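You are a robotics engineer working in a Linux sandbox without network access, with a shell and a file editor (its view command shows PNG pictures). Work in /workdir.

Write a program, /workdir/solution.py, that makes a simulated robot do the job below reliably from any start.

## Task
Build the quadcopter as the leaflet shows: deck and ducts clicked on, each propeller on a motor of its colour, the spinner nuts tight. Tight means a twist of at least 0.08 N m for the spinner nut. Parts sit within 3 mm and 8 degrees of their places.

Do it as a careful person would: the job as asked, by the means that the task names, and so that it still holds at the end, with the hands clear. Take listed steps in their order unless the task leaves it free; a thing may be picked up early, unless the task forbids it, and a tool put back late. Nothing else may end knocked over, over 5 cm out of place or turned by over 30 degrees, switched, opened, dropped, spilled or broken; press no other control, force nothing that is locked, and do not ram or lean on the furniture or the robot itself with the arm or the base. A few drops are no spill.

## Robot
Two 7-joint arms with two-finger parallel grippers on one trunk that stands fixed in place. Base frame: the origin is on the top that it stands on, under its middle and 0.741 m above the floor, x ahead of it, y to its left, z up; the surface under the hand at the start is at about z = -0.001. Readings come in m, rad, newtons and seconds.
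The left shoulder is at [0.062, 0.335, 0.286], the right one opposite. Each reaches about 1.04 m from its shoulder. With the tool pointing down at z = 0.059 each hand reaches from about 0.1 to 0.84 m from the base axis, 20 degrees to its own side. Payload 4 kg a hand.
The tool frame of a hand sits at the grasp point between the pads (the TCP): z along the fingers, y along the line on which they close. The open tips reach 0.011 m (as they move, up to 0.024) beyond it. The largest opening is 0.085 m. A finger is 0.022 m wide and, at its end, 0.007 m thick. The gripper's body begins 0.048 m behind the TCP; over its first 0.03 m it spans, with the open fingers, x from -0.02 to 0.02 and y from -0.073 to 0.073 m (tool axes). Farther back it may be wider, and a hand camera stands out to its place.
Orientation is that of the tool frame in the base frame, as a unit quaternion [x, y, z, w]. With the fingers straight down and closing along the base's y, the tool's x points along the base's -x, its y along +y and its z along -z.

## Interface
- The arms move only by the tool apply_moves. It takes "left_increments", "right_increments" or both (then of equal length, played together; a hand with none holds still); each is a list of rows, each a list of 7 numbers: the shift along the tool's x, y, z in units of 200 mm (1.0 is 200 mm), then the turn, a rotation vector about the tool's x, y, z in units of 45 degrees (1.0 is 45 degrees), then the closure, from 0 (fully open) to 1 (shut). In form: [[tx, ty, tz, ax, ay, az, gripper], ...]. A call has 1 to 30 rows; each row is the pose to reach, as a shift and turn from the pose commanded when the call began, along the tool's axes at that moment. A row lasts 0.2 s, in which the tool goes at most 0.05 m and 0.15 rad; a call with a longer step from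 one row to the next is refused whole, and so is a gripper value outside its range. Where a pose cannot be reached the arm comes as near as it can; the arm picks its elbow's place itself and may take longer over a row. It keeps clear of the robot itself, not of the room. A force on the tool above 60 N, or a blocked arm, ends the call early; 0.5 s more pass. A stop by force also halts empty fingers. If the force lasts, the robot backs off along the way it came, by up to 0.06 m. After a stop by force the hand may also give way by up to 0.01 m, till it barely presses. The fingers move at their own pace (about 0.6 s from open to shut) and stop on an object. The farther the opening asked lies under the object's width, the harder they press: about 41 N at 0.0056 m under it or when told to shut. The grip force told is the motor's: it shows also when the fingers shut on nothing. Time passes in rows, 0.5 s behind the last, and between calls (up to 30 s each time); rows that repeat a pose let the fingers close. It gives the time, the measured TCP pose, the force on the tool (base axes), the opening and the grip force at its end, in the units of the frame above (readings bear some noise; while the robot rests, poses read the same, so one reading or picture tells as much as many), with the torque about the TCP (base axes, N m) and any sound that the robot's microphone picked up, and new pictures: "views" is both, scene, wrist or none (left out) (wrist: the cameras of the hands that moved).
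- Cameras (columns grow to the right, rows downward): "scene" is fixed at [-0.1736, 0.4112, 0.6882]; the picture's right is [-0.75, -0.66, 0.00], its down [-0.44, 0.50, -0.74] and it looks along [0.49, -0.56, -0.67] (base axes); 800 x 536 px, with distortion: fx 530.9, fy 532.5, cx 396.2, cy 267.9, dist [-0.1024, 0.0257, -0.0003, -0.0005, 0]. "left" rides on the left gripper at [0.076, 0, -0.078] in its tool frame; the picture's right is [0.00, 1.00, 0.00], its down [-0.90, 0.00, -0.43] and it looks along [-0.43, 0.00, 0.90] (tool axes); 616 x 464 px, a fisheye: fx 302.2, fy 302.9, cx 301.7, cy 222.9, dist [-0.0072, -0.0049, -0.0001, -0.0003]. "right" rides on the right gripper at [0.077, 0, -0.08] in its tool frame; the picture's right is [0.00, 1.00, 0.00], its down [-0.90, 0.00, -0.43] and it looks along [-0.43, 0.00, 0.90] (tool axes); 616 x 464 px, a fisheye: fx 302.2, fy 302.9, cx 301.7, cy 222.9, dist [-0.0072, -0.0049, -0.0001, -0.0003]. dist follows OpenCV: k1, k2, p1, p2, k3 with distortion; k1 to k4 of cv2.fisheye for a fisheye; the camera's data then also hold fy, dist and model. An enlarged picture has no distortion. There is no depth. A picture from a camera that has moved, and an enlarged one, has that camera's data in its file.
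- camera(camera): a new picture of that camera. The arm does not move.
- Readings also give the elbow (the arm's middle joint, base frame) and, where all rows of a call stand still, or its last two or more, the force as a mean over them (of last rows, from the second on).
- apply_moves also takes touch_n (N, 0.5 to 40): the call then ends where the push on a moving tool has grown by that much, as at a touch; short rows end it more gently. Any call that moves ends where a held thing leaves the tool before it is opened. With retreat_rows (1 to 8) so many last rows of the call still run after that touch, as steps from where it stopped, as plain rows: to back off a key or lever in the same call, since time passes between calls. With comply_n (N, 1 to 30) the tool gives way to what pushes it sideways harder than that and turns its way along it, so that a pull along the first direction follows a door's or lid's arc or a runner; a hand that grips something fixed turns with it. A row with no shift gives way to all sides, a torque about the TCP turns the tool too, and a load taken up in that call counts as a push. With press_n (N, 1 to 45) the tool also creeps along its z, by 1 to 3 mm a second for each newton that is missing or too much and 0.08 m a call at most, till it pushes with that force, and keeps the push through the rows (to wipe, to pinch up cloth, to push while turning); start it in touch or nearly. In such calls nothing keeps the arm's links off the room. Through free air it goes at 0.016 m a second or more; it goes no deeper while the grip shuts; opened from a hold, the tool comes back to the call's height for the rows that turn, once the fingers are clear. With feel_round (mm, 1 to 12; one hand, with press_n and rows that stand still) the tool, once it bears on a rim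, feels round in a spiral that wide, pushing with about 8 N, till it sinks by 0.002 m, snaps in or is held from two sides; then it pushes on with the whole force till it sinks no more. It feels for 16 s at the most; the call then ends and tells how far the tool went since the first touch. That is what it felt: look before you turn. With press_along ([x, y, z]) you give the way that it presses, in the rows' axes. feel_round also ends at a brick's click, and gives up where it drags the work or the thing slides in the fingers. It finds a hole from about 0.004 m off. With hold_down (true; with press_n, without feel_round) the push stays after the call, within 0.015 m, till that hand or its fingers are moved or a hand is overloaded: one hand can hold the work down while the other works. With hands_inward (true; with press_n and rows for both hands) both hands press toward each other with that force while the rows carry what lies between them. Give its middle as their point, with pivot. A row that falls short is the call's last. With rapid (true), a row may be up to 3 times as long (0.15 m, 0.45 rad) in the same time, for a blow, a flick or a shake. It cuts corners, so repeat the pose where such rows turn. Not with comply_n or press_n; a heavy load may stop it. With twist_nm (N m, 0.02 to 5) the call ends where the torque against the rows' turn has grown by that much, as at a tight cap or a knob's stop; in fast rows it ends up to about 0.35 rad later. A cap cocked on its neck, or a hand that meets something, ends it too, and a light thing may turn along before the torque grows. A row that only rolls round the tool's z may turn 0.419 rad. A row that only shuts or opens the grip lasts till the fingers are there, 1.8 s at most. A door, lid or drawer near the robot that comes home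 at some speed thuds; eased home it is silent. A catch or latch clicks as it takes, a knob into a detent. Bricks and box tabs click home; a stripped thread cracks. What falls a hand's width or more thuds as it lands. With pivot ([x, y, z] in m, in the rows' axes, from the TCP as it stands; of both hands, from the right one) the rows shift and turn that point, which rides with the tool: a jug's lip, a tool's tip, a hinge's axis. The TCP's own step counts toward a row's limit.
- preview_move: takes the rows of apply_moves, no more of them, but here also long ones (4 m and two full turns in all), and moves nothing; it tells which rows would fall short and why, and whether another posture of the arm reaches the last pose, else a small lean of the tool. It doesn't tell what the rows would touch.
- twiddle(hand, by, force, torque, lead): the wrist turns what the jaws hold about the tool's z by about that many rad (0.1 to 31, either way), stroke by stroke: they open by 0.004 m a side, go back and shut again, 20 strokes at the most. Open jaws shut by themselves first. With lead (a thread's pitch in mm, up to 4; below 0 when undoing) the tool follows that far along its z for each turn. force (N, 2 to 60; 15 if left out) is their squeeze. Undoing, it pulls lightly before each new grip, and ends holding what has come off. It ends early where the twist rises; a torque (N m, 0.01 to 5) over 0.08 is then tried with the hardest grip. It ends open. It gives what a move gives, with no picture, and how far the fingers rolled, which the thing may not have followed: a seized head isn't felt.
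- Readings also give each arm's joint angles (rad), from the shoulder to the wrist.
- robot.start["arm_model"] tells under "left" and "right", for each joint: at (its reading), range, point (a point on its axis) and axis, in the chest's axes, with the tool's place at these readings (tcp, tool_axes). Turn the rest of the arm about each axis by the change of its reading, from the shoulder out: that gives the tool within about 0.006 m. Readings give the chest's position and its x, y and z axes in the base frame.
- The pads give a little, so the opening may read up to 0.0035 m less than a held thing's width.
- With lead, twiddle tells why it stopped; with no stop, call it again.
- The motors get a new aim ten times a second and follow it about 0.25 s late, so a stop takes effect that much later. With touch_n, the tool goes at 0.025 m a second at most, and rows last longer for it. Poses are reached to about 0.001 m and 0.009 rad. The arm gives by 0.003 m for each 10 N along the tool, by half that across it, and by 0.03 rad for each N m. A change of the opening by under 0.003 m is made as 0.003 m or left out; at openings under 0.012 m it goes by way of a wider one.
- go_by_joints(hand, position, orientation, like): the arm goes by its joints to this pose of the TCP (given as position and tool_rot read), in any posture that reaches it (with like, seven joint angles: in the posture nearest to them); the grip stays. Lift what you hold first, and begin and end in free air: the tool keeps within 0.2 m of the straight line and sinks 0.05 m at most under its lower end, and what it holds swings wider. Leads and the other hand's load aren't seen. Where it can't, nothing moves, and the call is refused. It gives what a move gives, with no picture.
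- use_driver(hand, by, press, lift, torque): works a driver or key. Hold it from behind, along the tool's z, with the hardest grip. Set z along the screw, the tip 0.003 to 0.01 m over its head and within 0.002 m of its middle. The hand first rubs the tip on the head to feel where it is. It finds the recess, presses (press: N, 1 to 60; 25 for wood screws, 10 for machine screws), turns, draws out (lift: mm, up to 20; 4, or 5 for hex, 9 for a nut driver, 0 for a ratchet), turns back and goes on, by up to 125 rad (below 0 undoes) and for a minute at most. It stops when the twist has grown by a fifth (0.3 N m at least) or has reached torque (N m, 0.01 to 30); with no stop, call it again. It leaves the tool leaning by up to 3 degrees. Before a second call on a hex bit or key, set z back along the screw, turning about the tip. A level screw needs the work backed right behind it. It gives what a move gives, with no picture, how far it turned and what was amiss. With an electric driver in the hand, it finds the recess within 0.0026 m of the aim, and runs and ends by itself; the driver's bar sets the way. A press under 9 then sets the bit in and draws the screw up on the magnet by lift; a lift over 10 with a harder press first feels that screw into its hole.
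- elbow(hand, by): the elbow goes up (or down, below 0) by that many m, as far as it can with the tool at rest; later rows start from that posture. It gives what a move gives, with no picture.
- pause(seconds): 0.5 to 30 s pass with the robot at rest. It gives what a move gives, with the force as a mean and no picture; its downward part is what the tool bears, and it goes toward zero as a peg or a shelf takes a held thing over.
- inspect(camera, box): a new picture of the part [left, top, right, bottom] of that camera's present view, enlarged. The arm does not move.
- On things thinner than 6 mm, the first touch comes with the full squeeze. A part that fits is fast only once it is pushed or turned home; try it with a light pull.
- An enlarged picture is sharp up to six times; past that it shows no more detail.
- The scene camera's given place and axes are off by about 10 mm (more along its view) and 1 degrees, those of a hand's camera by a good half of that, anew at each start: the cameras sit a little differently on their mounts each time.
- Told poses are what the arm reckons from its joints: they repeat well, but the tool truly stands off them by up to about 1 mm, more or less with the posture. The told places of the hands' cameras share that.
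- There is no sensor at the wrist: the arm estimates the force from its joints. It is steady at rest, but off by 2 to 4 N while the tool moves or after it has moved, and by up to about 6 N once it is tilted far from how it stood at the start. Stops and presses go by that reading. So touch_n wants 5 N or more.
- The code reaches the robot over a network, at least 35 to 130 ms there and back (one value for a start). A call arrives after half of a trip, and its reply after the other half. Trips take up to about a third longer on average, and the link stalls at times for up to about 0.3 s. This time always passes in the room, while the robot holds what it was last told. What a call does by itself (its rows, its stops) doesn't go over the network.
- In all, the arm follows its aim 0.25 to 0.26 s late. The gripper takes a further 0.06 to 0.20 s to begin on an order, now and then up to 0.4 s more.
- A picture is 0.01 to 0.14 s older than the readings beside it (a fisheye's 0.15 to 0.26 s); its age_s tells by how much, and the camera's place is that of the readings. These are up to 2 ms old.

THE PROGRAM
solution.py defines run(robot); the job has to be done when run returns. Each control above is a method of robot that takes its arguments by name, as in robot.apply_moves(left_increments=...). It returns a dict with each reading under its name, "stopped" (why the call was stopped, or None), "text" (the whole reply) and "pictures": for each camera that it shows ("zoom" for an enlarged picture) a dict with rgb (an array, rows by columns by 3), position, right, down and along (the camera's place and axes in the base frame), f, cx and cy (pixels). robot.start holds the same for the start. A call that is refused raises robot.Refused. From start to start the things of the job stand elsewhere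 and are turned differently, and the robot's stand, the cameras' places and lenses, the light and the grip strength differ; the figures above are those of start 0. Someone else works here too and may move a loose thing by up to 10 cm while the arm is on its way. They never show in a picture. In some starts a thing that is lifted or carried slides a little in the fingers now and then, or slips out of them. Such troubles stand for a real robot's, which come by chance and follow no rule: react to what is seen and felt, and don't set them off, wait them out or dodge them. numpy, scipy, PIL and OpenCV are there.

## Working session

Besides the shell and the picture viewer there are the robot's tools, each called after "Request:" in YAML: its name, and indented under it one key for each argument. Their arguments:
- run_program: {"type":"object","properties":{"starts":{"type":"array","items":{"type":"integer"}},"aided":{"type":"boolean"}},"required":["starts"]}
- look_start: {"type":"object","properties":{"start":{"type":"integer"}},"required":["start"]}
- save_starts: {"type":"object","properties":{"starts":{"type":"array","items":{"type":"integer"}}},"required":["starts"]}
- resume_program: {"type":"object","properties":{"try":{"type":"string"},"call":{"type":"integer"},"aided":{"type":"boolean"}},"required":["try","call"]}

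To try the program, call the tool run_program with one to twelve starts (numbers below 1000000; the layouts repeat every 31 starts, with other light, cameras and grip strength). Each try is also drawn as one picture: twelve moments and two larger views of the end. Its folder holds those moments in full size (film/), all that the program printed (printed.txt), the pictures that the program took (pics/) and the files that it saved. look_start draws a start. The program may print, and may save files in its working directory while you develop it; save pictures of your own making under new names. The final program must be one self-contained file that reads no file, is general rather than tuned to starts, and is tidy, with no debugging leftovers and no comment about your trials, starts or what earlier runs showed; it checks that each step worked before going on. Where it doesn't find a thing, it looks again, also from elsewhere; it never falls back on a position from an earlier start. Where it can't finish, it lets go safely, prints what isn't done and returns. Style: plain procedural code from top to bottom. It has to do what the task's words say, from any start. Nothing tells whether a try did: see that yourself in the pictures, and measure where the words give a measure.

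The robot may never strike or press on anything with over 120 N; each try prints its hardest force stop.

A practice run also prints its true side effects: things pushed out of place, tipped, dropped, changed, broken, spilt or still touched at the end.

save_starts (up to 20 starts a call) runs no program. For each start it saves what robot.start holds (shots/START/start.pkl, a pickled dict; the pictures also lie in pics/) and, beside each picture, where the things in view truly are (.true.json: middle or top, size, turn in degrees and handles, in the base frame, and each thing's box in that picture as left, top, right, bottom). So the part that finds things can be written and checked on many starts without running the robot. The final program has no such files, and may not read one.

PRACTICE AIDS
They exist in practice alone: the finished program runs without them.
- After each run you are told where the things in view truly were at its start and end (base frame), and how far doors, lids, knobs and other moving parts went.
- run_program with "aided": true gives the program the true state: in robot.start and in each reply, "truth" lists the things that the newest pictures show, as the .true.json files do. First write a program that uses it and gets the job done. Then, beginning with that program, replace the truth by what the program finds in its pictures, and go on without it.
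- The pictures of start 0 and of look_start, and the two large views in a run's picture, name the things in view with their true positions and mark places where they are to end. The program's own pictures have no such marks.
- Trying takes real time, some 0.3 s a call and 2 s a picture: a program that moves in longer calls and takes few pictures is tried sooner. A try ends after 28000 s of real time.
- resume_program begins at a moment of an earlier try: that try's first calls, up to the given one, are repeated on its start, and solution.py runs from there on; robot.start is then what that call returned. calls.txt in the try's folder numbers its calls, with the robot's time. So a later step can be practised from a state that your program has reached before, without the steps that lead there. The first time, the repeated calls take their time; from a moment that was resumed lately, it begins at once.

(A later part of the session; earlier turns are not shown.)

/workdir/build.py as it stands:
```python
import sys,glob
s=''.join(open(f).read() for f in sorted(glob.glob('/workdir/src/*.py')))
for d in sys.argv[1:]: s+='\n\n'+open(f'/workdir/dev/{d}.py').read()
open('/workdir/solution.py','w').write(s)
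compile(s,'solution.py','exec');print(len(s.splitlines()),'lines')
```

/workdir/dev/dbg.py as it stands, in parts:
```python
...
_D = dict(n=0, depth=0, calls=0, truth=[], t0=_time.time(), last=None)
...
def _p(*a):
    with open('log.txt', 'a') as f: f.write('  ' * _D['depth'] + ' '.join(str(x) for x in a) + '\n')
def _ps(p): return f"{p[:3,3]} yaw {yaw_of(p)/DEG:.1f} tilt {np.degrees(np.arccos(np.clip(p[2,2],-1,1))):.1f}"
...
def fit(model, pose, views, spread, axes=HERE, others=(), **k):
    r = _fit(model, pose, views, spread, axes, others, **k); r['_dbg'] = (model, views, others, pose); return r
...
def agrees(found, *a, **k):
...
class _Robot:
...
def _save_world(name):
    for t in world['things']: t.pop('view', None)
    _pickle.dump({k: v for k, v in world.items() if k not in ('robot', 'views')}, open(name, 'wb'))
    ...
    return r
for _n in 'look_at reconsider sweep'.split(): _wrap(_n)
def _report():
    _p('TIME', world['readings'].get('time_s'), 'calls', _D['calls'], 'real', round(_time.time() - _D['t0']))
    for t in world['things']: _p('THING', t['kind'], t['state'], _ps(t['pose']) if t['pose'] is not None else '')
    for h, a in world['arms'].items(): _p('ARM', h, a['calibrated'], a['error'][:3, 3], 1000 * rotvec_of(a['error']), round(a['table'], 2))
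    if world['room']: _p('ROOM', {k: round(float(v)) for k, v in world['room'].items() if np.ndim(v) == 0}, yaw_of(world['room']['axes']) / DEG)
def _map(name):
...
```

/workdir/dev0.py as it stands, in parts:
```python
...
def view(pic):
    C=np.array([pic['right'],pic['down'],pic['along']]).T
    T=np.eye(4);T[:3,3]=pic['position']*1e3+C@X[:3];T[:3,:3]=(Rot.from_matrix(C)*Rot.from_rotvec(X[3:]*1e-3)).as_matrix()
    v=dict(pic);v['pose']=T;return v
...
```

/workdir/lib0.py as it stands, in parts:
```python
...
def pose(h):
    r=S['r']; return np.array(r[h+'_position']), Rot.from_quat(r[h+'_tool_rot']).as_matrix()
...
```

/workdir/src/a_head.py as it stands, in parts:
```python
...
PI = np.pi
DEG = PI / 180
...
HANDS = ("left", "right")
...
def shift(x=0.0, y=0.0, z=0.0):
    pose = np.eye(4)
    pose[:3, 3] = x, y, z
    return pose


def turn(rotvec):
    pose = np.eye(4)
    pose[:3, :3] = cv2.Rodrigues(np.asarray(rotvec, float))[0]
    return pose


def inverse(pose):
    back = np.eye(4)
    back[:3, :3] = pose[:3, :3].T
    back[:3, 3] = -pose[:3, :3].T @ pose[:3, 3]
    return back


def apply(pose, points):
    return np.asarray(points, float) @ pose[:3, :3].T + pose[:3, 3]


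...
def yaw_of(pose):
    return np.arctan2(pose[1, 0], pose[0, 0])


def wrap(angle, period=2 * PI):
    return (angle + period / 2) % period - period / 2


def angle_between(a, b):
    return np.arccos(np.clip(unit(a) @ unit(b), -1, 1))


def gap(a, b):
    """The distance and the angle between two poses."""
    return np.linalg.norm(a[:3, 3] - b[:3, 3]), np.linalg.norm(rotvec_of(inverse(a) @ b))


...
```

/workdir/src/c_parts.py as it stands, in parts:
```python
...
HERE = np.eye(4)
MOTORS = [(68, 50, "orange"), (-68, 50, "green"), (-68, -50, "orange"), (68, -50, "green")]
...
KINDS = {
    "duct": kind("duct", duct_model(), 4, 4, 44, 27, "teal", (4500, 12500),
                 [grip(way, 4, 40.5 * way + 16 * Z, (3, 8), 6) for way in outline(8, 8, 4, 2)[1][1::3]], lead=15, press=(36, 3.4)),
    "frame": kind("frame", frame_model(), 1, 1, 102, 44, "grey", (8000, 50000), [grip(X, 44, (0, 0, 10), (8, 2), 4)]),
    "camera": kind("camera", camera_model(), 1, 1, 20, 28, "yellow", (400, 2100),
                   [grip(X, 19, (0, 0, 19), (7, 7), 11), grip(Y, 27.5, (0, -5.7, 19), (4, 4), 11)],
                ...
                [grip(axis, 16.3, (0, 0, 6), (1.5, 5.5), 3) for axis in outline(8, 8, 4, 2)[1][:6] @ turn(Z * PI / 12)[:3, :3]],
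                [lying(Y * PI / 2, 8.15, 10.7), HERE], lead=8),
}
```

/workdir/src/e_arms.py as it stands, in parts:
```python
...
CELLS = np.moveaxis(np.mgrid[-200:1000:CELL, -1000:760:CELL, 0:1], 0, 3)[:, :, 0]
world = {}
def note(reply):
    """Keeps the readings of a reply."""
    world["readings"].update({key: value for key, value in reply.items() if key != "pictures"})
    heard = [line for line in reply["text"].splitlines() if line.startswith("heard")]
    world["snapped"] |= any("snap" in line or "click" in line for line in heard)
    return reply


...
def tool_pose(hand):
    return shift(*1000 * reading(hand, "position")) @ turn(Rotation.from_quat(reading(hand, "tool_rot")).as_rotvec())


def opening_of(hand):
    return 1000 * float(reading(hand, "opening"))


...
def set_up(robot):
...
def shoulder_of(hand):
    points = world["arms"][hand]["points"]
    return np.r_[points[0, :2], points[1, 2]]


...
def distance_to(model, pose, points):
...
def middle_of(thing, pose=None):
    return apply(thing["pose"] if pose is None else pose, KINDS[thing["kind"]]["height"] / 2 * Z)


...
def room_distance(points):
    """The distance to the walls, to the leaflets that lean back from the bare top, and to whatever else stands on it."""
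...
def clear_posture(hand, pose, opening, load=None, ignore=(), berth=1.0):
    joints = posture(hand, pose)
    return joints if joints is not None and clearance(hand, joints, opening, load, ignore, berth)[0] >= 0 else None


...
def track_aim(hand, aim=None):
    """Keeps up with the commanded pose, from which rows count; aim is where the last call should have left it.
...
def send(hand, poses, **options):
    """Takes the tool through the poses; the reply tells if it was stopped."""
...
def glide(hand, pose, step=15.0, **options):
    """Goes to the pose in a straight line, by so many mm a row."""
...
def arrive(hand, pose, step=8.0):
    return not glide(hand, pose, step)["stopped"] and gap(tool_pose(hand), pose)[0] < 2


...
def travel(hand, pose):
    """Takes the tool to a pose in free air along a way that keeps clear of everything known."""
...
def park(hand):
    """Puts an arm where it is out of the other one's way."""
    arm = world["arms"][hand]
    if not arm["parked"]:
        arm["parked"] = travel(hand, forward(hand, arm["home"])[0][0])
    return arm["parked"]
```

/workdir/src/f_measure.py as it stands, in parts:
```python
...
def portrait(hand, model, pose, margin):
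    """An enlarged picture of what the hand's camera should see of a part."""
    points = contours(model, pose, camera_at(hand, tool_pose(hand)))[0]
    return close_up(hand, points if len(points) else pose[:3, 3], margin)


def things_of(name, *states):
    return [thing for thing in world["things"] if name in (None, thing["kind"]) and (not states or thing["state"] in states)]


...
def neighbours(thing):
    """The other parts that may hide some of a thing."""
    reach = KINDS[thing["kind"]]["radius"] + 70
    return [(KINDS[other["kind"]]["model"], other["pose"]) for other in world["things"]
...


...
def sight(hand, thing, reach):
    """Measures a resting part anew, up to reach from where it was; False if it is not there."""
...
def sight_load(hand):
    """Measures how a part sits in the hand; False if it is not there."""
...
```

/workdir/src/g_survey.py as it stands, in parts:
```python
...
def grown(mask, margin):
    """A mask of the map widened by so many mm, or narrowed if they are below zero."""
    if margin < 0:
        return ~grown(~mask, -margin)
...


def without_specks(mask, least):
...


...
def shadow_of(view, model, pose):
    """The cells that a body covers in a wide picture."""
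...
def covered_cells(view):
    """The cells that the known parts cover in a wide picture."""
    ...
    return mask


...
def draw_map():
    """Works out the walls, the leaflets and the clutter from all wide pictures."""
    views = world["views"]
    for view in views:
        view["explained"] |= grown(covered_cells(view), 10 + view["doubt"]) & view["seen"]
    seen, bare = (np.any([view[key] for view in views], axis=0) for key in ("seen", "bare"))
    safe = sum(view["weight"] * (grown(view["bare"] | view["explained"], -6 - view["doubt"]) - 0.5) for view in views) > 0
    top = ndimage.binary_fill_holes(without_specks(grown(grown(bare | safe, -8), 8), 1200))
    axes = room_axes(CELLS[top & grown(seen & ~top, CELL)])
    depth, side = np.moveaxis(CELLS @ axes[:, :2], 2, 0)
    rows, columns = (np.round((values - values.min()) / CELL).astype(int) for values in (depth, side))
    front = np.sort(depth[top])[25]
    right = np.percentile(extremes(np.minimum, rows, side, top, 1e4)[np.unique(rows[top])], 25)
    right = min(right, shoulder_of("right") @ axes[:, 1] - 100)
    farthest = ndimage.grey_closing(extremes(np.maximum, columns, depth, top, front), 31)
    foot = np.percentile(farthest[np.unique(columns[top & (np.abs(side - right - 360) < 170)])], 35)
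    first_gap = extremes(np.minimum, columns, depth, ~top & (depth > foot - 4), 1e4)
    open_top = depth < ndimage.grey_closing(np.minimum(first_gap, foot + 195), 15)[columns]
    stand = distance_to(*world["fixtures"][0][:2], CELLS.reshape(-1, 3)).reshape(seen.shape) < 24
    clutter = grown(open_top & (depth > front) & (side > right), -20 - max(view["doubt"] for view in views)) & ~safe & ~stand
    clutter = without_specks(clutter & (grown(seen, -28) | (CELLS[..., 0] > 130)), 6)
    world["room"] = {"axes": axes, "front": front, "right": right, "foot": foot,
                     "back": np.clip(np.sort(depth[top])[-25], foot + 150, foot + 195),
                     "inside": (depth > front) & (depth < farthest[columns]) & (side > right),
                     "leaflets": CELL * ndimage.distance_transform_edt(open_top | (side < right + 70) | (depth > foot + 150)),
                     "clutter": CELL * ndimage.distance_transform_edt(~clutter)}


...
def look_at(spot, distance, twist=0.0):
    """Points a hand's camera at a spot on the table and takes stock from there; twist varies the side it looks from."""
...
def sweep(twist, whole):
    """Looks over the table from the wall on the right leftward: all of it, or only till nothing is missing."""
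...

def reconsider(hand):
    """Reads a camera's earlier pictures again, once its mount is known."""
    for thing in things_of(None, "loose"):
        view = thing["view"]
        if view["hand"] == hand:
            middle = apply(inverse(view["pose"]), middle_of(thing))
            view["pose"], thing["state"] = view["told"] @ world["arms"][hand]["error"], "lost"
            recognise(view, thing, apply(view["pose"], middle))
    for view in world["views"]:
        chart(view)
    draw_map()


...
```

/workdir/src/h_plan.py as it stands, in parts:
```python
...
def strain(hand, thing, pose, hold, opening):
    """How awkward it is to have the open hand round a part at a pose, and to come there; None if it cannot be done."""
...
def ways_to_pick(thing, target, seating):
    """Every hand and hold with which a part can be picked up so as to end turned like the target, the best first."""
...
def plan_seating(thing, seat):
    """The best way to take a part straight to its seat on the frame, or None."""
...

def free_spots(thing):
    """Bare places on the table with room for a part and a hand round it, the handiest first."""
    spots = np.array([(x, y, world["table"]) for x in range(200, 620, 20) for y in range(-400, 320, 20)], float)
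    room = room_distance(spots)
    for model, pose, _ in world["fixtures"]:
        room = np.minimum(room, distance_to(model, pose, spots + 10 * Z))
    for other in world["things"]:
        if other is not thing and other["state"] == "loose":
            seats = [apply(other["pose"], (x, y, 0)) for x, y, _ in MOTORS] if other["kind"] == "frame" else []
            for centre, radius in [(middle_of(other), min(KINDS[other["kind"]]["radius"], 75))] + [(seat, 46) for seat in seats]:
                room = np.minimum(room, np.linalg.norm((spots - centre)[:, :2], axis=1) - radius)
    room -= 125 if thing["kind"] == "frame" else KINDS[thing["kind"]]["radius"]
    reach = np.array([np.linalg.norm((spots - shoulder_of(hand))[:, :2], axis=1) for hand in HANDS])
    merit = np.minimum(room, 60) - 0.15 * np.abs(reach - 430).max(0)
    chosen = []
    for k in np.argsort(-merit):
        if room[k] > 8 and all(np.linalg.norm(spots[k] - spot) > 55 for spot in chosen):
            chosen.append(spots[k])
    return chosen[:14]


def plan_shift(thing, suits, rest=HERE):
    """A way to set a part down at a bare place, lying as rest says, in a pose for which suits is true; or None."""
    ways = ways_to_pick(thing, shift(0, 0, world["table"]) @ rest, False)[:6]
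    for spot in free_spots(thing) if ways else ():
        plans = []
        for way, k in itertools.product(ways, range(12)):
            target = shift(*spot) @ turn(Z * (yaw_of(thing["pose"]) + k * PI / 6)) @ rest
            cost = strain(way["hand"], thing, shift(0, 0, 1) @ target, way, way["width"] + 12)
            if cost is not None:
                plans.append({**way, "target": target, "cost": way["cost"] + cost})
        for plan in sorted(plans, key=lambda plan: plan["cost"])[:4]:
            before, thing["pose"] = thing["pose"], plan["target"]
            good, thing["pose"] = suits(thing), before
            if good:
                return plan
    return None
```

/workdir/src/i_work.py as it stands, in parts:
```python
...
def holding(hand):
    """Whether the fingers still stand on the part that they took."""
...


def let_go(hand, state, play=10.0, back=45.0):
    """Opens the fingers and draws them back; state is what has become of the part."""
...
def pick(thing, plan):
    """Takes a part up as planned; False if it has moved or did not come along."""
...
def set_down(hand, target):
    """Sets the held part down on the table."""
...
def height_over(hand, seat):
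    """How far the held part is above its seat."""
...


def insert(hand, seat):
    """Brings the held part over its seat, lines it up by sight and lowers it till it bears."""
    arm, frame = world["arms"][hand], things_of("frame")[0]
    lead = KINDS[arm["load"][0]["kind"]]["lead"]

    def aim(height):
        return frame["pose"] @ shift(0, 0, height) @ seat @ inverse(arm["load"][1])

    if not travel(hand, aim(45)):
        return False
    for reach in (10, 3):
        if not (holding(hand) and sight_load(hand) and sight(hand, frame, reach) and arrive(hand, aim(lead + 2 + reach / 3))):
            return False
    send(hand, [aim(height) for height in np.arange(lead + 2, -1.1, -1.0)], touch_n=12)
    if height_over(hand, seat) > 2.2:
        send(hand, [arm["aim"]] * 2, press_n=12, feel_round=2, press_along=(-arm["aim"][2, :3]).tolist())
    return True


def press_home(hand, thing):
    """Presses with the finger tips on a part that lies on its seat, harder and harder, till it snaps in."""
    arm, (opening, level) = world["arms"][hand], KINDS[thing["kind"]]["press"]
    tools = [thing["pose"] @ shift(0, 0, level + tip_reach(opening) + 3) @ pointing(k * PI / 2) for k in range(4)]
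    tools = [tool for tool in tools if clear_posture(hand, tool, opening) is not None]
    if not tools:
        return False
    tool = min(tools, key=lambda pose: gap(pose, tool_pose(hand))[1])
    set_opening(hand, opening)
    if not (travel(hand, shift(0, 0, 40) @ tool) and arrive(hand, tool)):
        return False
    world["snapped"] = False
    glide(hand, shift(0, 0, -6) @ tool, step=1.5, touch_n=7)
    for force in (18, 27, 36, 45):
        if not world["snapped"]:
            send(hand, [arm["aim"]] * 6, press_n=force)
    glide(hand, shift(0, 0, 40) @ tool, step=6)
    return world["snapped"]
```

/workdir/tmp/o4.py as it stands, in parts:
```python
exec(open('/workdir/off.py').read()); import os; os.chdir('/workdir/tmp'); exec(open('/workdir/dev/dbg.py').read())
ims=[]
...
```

View /workdir/tmp/m.png

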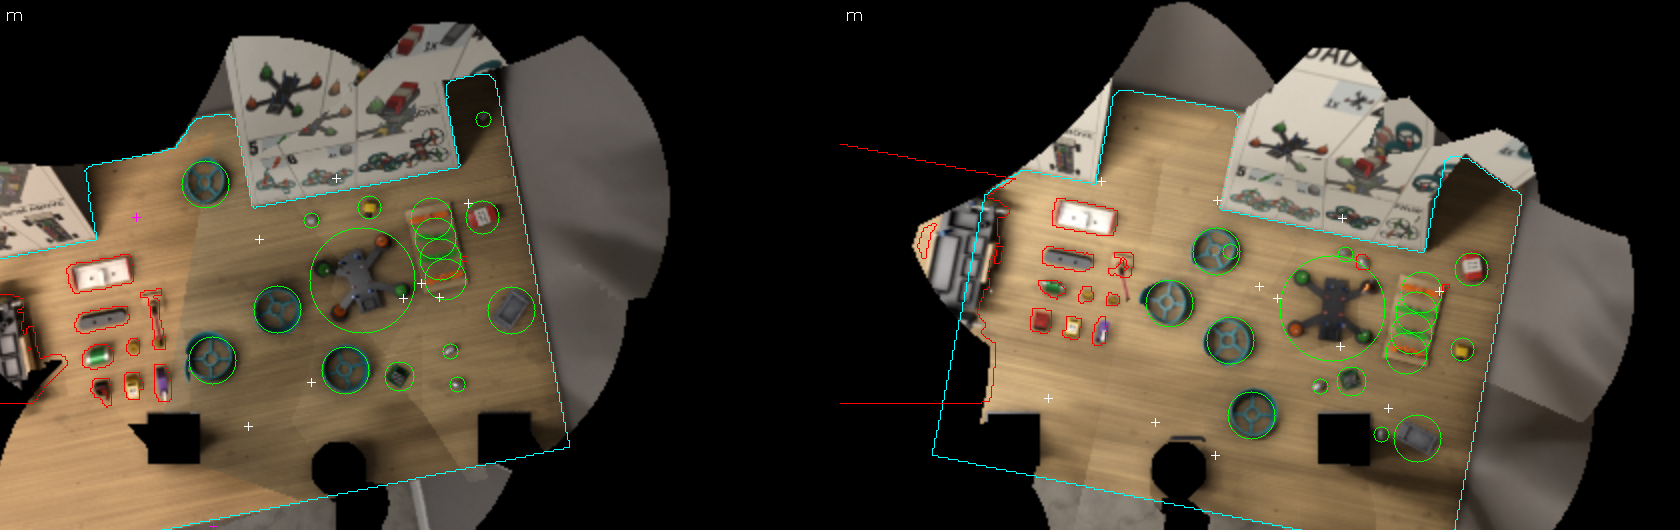

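```bash
cd /workdir && python3 - <<'E'
s=open('src/g_survey.py').read()
s=s.replace('''    clutter = without_specks(clutter & (grown(seen, -28) | (CELLS[..., 0] > 130)), 6)
''','''    clutter &= grown(seen, -32) | (CELLS[..., 0] > 150)
    clutter &= grown(without_specks(clutter, 70), 80)
''')
s=s.replace('''        view["explained"] |= grown(covered_cells(view), 10 + view["doubt"]) & view["seen"]
''','''        known = [covered_cells(view)] + [shadow_of(view, model, pose) for model, pose, _ in world["fixtures"][1:]]
        view["explained"] |= grown(np.any(known, axis=0), 12 + view["doubt"]) & view["seen"]
''')
s=s.replace('''def reconsider(hand):''','''def find_lost():
    """Looks for the parts that are not where they were: first round there, then all over the table."""
    for thing in things_of(None, "lost"):
        for distance in (190, 310, 150):
            if thing["state"] == "lost" and thing["pose"] is not None:
                look_at(np.r_[middle_of(thing)[:2], world["table"]], distance, wrap(2.0 * len(world["views"]), 4.6))
    sweep(wrap(2.0 * len(world["views"]), 4.6), False)


def reconsider(hand):''')
open('src/g_survey.py','w').write(s)

s=open('src/h_plan.py').read()
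i=s.index('def free_spots'); j=s.index('def plan_shift')
s=s[:i]+'''def fixed_distance(points):
    """The distance to everything that stays where it is."""
    return np.min([room_distance(points)] + [distance_to(model, pose, points) for model, pose, _ in world["fixtures"]], axis=0)


def reaches_of(points):
    return np.array([np.linalg.norm((points - shoulder_of(hand))[:, :2], axis=1) for hand in HANDS])


def motors_at(pose):
    return apply(pose, [(x, y, 0) for x, y, _ in MOTORS])


def in_the_way(name, pose):
    """The loose parts that lie where such a part is to go; a nut also needs room for the fingers."""
    found = []
    for thing in things_of(None, "loose"):
        points = apply(thing["pose"], KINDS[thing["kind"]]["model"]["edges"][::3, :3]) * [1, 1, 0] + (pose[2, 3] + 10) * Z
        room = np.linalg.norm((points - pose[:3, 3])[:, :2], axis=1).min() - KINDS[name]["radius"]
        if name == "frame" and room < 30:
            room = distance_to(KINDS[name]["model"], pose, points).min() - 8
        if thing["kind"] != "frame" and room < (24 if thing["kind"] == "nut" and name in ("frame", "duct") else 3):
            found.append(thing)
    return found


def building_sites():
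    """Poses of the frame in which a hand can work and turn over every seat; those that take the least moving first."""
    here = things_of("frame")[0]["pose"]
    poses = [here] + [shift(x, y, world["table"]) @ turn(Z * (yaw_of(here) + k * PI / 8))
                      for x in range(220, 520, 20) for y in range(-700, 200, 20) for k in range(-4, 4)]
    seats = np.vstack([np.vstack([motors_at(pose), pose[:3, 3]]) for pose in poses])
    reaches = reaches_of(seats)
    spare = np.min([np.minimum(reaches - 275, 705 - reaches).max(0), reaches.min(0) - 180, fixed_distance(seats + 8 * Z) - 44,
                    fixed_distance(seats + 138 * Z) - 112], axis=0).reshape(-1, 5).min(1)
    if spare[0] > 0:
        return [here]
    poses = sorted((pose for pose, room in zip(poses, spare) if room > 6), key=lambda pose: gap(pose, here)[0])[:400]
    return sorted(poses, key=lambda pose: len(in_the_way("frame", pose)) + gap(pose, here)[0] / 150 + gap(pose, here)[1])


def free_spots(thing, hands):
    """Bare places on the table, in reach of the hands, with room for a part and the fingers; the handiest first."""
    spots = np.array([(x, y, world["table"]) for x in range(100, 660, 15) for y in range(-760, 420, 15)], float)
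    room = np.minimum(fixed_distance(spots + 8 * Z), spots @ world["room"]["axes"][:, 0] - world["room"]["front"] - 60)
    for other in things_of(None, "loose"):
        if other is not thing:
            room = np.minimum(room, distance_to(KINDS[other["kind"]]["model"], other["pose"], spots + 10 * Z))
    for motor in motors_at(world["site"]):
        room = np.minimum(room, np.linalg.norm(spots - motor, axis=1) - 68)
    room -= KINDS[thing["kind"]]["radius"]
    ease = np.minimum(reaches_of(spots) - 280, 690 - reaches_of(spots))
    merit = np.minimum(room, 45) + 0.2 * np.clip(ease, -40, 100).sum(0) + 0.2 * np.minimum(fixed_distance(spots + 110 * Z), 130)
    chosen = []
    for k in np.argsort(0.04 * np.linalg.norm(spots - middle_of(thing), axis=1) - merit):
        reached = any(ease[HANDS.index(hand), k] > 0 for hand in hands)
        if room[k] > 10 and reached and all(np.linalg.norm(spots[k] - spot) > 55 for spot in chosen):
            chosen.append(spots[k])
    return chosen[:16]


def plan_setting(thing, ways, targets):
    """The ways to set a part down on the table at any of the targets, the best first."""
    costs = [(way, target, strain(way["hand"], thing, shift(0, 0, 1) @ target, way, way["width"] + 12))
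             for way in ways for target in targets]
    plans = [{**way, "target": target, "cost": way["cost"] + cost} for way, target, cost in costs if cost is not None]
    return sorted(plans, key=lambda plan: plan["cost"])


def plan_shift(thing, rest, suits, ways=None):
    """A way to set a part down at a bare place, lying as rest says, in a pose for which suits is true; or None."""
    ways = ways or ways_to_pick(thing, shift(0, 0, world["table"]) @ rest, False)[:5]
    for spot in free_spots(thing, {way["hand"] for way in ways}):
        targets = [shift(*spot) @ turn(Z * (yaw_of(thing["pose"] @ inverse(rest)) + k * PI / 6)) @ rest for k in range(12)]
        for plan in plan_setting(thing, ways, targets)[:4]:
            before, thing["pose"] = thing["pose"], plan["target"]
            good, thing["pose"] = suits(thing), before
            if good:
                return plan
    return None


def can_stand_up(thing):
    return bool(ways_to_pick(thing, shift(0, 0, world["table"]), False))


def plan_handier(thing, suits):
    """A way to stand a part upright where suits is true, or else to lay it down where that can be done."""
    plan = plan_shift(thing, HERE, suits)
    for rest in KINDS[thing["kind"]]["rests"]:
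        if plan is None and abs(rest[2, 2]) < 0.5:
            plan = plan_shift(thing, rest, can_stand_up)
    return plan
'''
open('src/h_plan.py','w').write(s)

s=open('src/i_work.py').read()
s=s.replace('''    glide(hand, shift(0, 0, 40) @ tool, step=6)
    return world["snapped"]''','''    for height in (6, 20, 45):
        glide(hand, shift(0, 0, height) @ tool, step=8)
    return world["snapped"]


def tighten(hand):
    """Screws the held nut down till the twist has risen to half as much again as is asked."""
    reply = {"stopped": None}
    for _ in range(5):
        if not reply["stopped"]:
            reply = note(world["robot"].twiddle(hand=hand, by=14, lead=1.0, torque=0.12))
    track_aim(hand)
    return "torque asked" in (reply["stopped"] or "")
''')
s=s.replace('''    if not travel(hand, aim(45)):
        return False
    for reach in (10, 3):
        if not (holding(hand) and sight_load(hand) and sight(hand, frame, reach) and arrive(hand, aim(lead + 2 + reach / 3))):
            return False
''','''    if frame["state"] == "lost" or not travel(hand, aim(45)):
        return False
    for reach in (10, 3):
        if not (holding(hand) and sight_load(hand)):
            return False
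        if not sight(hand, frame, reach):
            frame["state"] = "lost"
            return False
        if clear_posture(hand, aim(6), opening_of(hand)) is None or not arrive(hand, aim(lead + 2 + reach / 3)):
            return False
''')
s=s.replace('''    send(hand, [aim(height) for height in np.arange(lead + 2, -1.1, -1.0)], touch_n=12)
    if height_over(hand, seat) > 2.2:''','''    send(hand, [aim(height) for height in np.arange(lead + 2, -1.1, -1.0)], touch_n=12)
    if height_over(hand, seat) > 2.2 and holding(hand):''')
open('src/i_work.py','w').write(s)
s=open('src/c_parts.py').read()
s=s.replace('''10.7), HERE], lead=8),
}
''','''10.7), HERE], lead=4),
}
THREAD = 5.5
STEPS = [[("camera", shift(0, -51.3, 12.3)), ("board", shift(0, 4, 16.2))],
         [("deck", shift(0, 4, 38.1))],
         [("battery", shift(0, 4, 43.1))],
         [("duct", shift(x, y, 12)) for x, y, _ in MOTORS],
         [(colour, shift(x, y, 27.6) @ turn(Z * PI / 2)) for x, y, colour in MOTORS],
         [("nut", shift(x, y, 36)) for x, y, _ in MOTORS]]
''')
open('src/c_parts.py','w').write(s)
E
grep -B1 -A12 "> insert.*38" runs/013_start33/log.txt | cut -c1-220 | tail -9; grep height runs/013_start33/log.txt
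```

```text
    fit 9 nut e0.76 c0.73 ok [ 376.16 -133.96   81.99] yaw -176.5 tilt 1.0 moved [-0.11  0.27 -0.02]
  < sight_load True held [ 0.21  0.06 28.16] yaw -60.0 tilt 179.1 (0.7s)
  fit 10 frame+ e0.82 c0.87 ok [321.29 -69.82  -0.45] yaw -86.0 tilt 0.1 moved [-0.94  0.21  0.06]
  > sight_load right [call 281 t 496.1]
    fit 11 nut e0.81 c0.94 ok [ 375.24 -134.07   51.42] yaw -176.0 tilt 0.1 moved [-0.04 -0.01 -0.03]
  < sight_load True held [ 0.22  0.02 28.19] yaw -60.0 tilt 179.0 (0.8s)
  fit 12 frame+ e0.82 c0.93 ok [321.39 -69.93  -0.24] yaw -86.0 tilt 0.2 moved [ 0.09 -0.11  0.27]
  #285 apply_moves {'touch_n': 12} pos [ 376.5 -134.4   68.7] F [-2.2, -1.2, 7.4] M [-0.08, -0.07, 0.21] open 0.0164 28.1  []
< insert True  (12.0s)
height 5.153867163488016
```

```bash
cd /workdir && sed -i 's/THREAD = 5.5/THREAD = 3.6/; s/10.7), HERE\], lead=4)/10.7), HERE], lead=5)/' src/c_parts.py && cat > src/j_main.py <<'E'


# ---------------------------------------------------------------- building

def put_away(hand):
    """Frees a hand: what it holds goes back on the table, and what has slipped out is noted as lost."""
    arm = world["arms"][hand]
    for _ in range(2):
        if arm["load"] and holding(hand):
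            thing, held = arm["load"]
            glide(hand, shift(0, 0, 25) @ tool_pose(hand), step=6)
            rest = min(KINDS[thing["kind"]]["rests"], key=lambda rest: angle_between(rest[2, :3], thing["source"][2, :3]) + rest[2, 3] / 99)
            way = {"hand": hand, "tool": inverse(held), "width": arm["width"], "cost": 0.0}
            plan = None if thing["kind"] == "frame" else plan_shift(thing, rest, bool, [way])
            set_down(hand, plan["target"] if plan else thing["source"])
    if arm["load"] and holding(hand):
        glide(hand, shift(0, 0, arm["table"] - middle_of(arm["load"][0])[2]) @ tool_pose(hand), step=4, touch_n=6)
    if arm["load"]:
        let_go(hand, "lost", back=45 * holding(hand))


def relocate(thing, plan):
    """Takes a part to another place on the table."""
    if plan is None:
        return False
    done = pick(thing, plan) and set_down(plan["hand"], plan["target"])
    put_away(plan["hand"])
    return done


def clear_away(thing):
    return relocate(thing, plan_handier(thing, can_stand_up))


def settle_frame():
    """Sees to it that the frame stands where all its seats can be worked on; False while that is not yet so."""
    frame = things_of("frame")[0]
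    world["site"] = frame["pose"]
    sites = [] if things_of(None, "seated") else building_sites()
    if not sites or sites[0] is frame["pose"]:
        return True
    ways = ways_to_pick(frame, frame["pose"], False)[:6]
    for site in sites[:40]:
        blockers = in_the_way("frame", site)
        plans = plan_setting(frame, ways, [site])
        if ways and (blockers or plans):
            world["site"] = site
            clear_away(blockers[0]) if blockers else relocate(frame, plans[0])
            return False
    return True


def check_seat(hand, thing, seat):
    """Measures a part that has been let go on the frame, and notes it as seated if it sits in its place."""
    frame, model = things_of("frame")[0], KINDS[thing["kind"]]["model"]
    thing["state"] = "loose"
    sight(hand, frame, 8)
    thing["pose"] = place = frame["pose"] @ seat
    spread = (0.3, 0.3, 2, 0.3, 0.3, 5) if thing["kind"] == "nut" else (1, 1, 2, 3, 3, 5)
    found = fit(model, place, [portrait(hand, model, place, 8)], spread, others=neighbours(thing), reaches=(2, 1.5, 0.9, 0.55, 0.35))
    if agrees(found):
        thing["pose"] = found["pose"]
    elif not sight(hand, thing, 10):
        thing["state"] = "lost"
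    distance, angle = gap(thing["pose"], place)
    if thing["state"] == "loose" and distance < 2.5 and angle < 6 * DEG:
        thing.update(state="seated", on_frame=seat, pose=place)
    return thing["state"] == "seated"


def mount(thing, plan):
    """Picks a part up, sets it into its seat, makes it fast if it is to be, and checks it."""
    hand, seat, name = plan["hand"], plan["target"], thing["kind"]
    if not pick(thing, plan):
        return False
    entry = shift(0, 0, THREAD if name == "nut" else 0) @ seat
    inserted = insert(hand, entry)
    if not inserted and holding(hand):
        find_lost()
        inserted = insert(hand, entry)
    if not inserted:
        put_away(hand)
        return False
    fast = name != "nut" or tighten(hand)
    let_go(hand, "loose")
    if check_seat(hand, thing, seat) and KINDS[name]["press"]:
        fast = any(press_home(hand, thing) for _ in range(3)) and check_seat(hand, thing, seat)
    if not fast and thing["state"] == "seated":
        thing["state"] = "loose"
    return thing["state"] == "seated"


def advance(jobs):
    """Does the next thing that brings one of a step's jobs on; a job that is done leaves the list."""
    if things_of(None, "lost"):
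        find_lost()
    frame = things_of("frame")[0]
    if frame["state"] == "lost" or not settle_frame():
        return
    jobs.sort(key=lambda job: (1, 0, 2)[min(2, len(in_the_way(job[0], frame["pose"] @ job[1])))])
    name, seat = jobs[0]
    blockers = sorted(in_the_way(name, frame["pose"] @ seat), key=lambda thing: thing["kind"] == name)
    if (len(blockers) > 1 or blockers and blockers[0]["kind"] != name) and clear_away(blockers[0]):
        return
    parts = [thing for thing in blockers if thing["kind"] == name] or things_of(name, "loose")
    plans = [(thing, plan_seating(thing, seat)) for thing in parts]
    plans = sorted((entry for entry in plans if entry[1]), key=lambda entry: entry[1]["cost"])
    if plans:
        if mount(*plans[0]):
            jobs.pop(0)
        return
    for thing in sorted(parts, key=lambda thing: len(thing["failures"]) - can_stand_up(thing)):
        plan = plan_handier(thing, lambda moved: plan_seating(moved, seat))
        if plan:
            relocate(thing, plan)
            return
    for thing in parts:
        near = [other for other in things_of(None, "loose") if other is not thing and other["kind"] != "frame"
                and distance_to(KINDS[other["kind"]]["model"], other["pose"], middle_of(thing)[None])[0] < 70]
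        if any(clear_away(other) for other in near):
            return


def build():
    """Works through the leaflet's steps; returns the titles of the parts that are not on."""
    steps = [list(step) for step in STEPS]
    survey()
    for jobs in steps if any(arm["calibrated"] for arm in world["arms"].values()) else ():
        for _ in range(8 + 7 * len(jobs)):
            if jobs:
                advance(jobs)
        if jobs:
            break
    return [KINDS[name]["title"] for jobs in steps for name, _ in jobs]


def run(robot):
    set_up(robot)
    missing = build()
    for hand in sorted(HANDS, key=lambda hand: world["arms"][hand]["parked"]):
        park(hand)
    print("Not fitted: " + ", ".join(missing) + "." if missing else "The quadcopter is built.")
E
python3 - <<'E'
s=open('dev/dbg.py').read()
s=s.replace("'look_at reconsider sweep'.split()","'look_at reconsider sweep mount relocate put_away find_lost building_sites'.split()")
s+='''_run = run
def run(robot):
    try: _run(_Robot(robot))
    except Exception: _p(_tb.format_exc()); raise
    finally:
        _report(); _map('map_end')
_survey = survey
def survey():
    _survey(); _report(); _map('map'); _save_world('world.pkl')
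    _pickle.dump(dict(views=[{k: v for k, v in w.items() if k not in ('masks', 'pixels', 'weight')} for w in world['views']], zooms=_D['zooms'][:0]), open('survey.pkl', 'wb'))
_advance = advance
def advance(jobs):
    _p('==== ADVANCE', [j[0] for j in jobs], 'call', _D['calls']); _advance(jobs)
_check_seat = check_seat
def check_seat(hand, thing, seat):
    r = _check_seat(hand, thing, seat)
    if _D['last']: _p('SEAT', thing['kind'], r, _ps(inverse(things_of('frame')[0]['pose'] @ seat) @ _D['last']['pose']))
    return r
'''
open('dev/dbg.py','w').write(s)
E
python3 build.py dbg
```

```text
1991 lines
```

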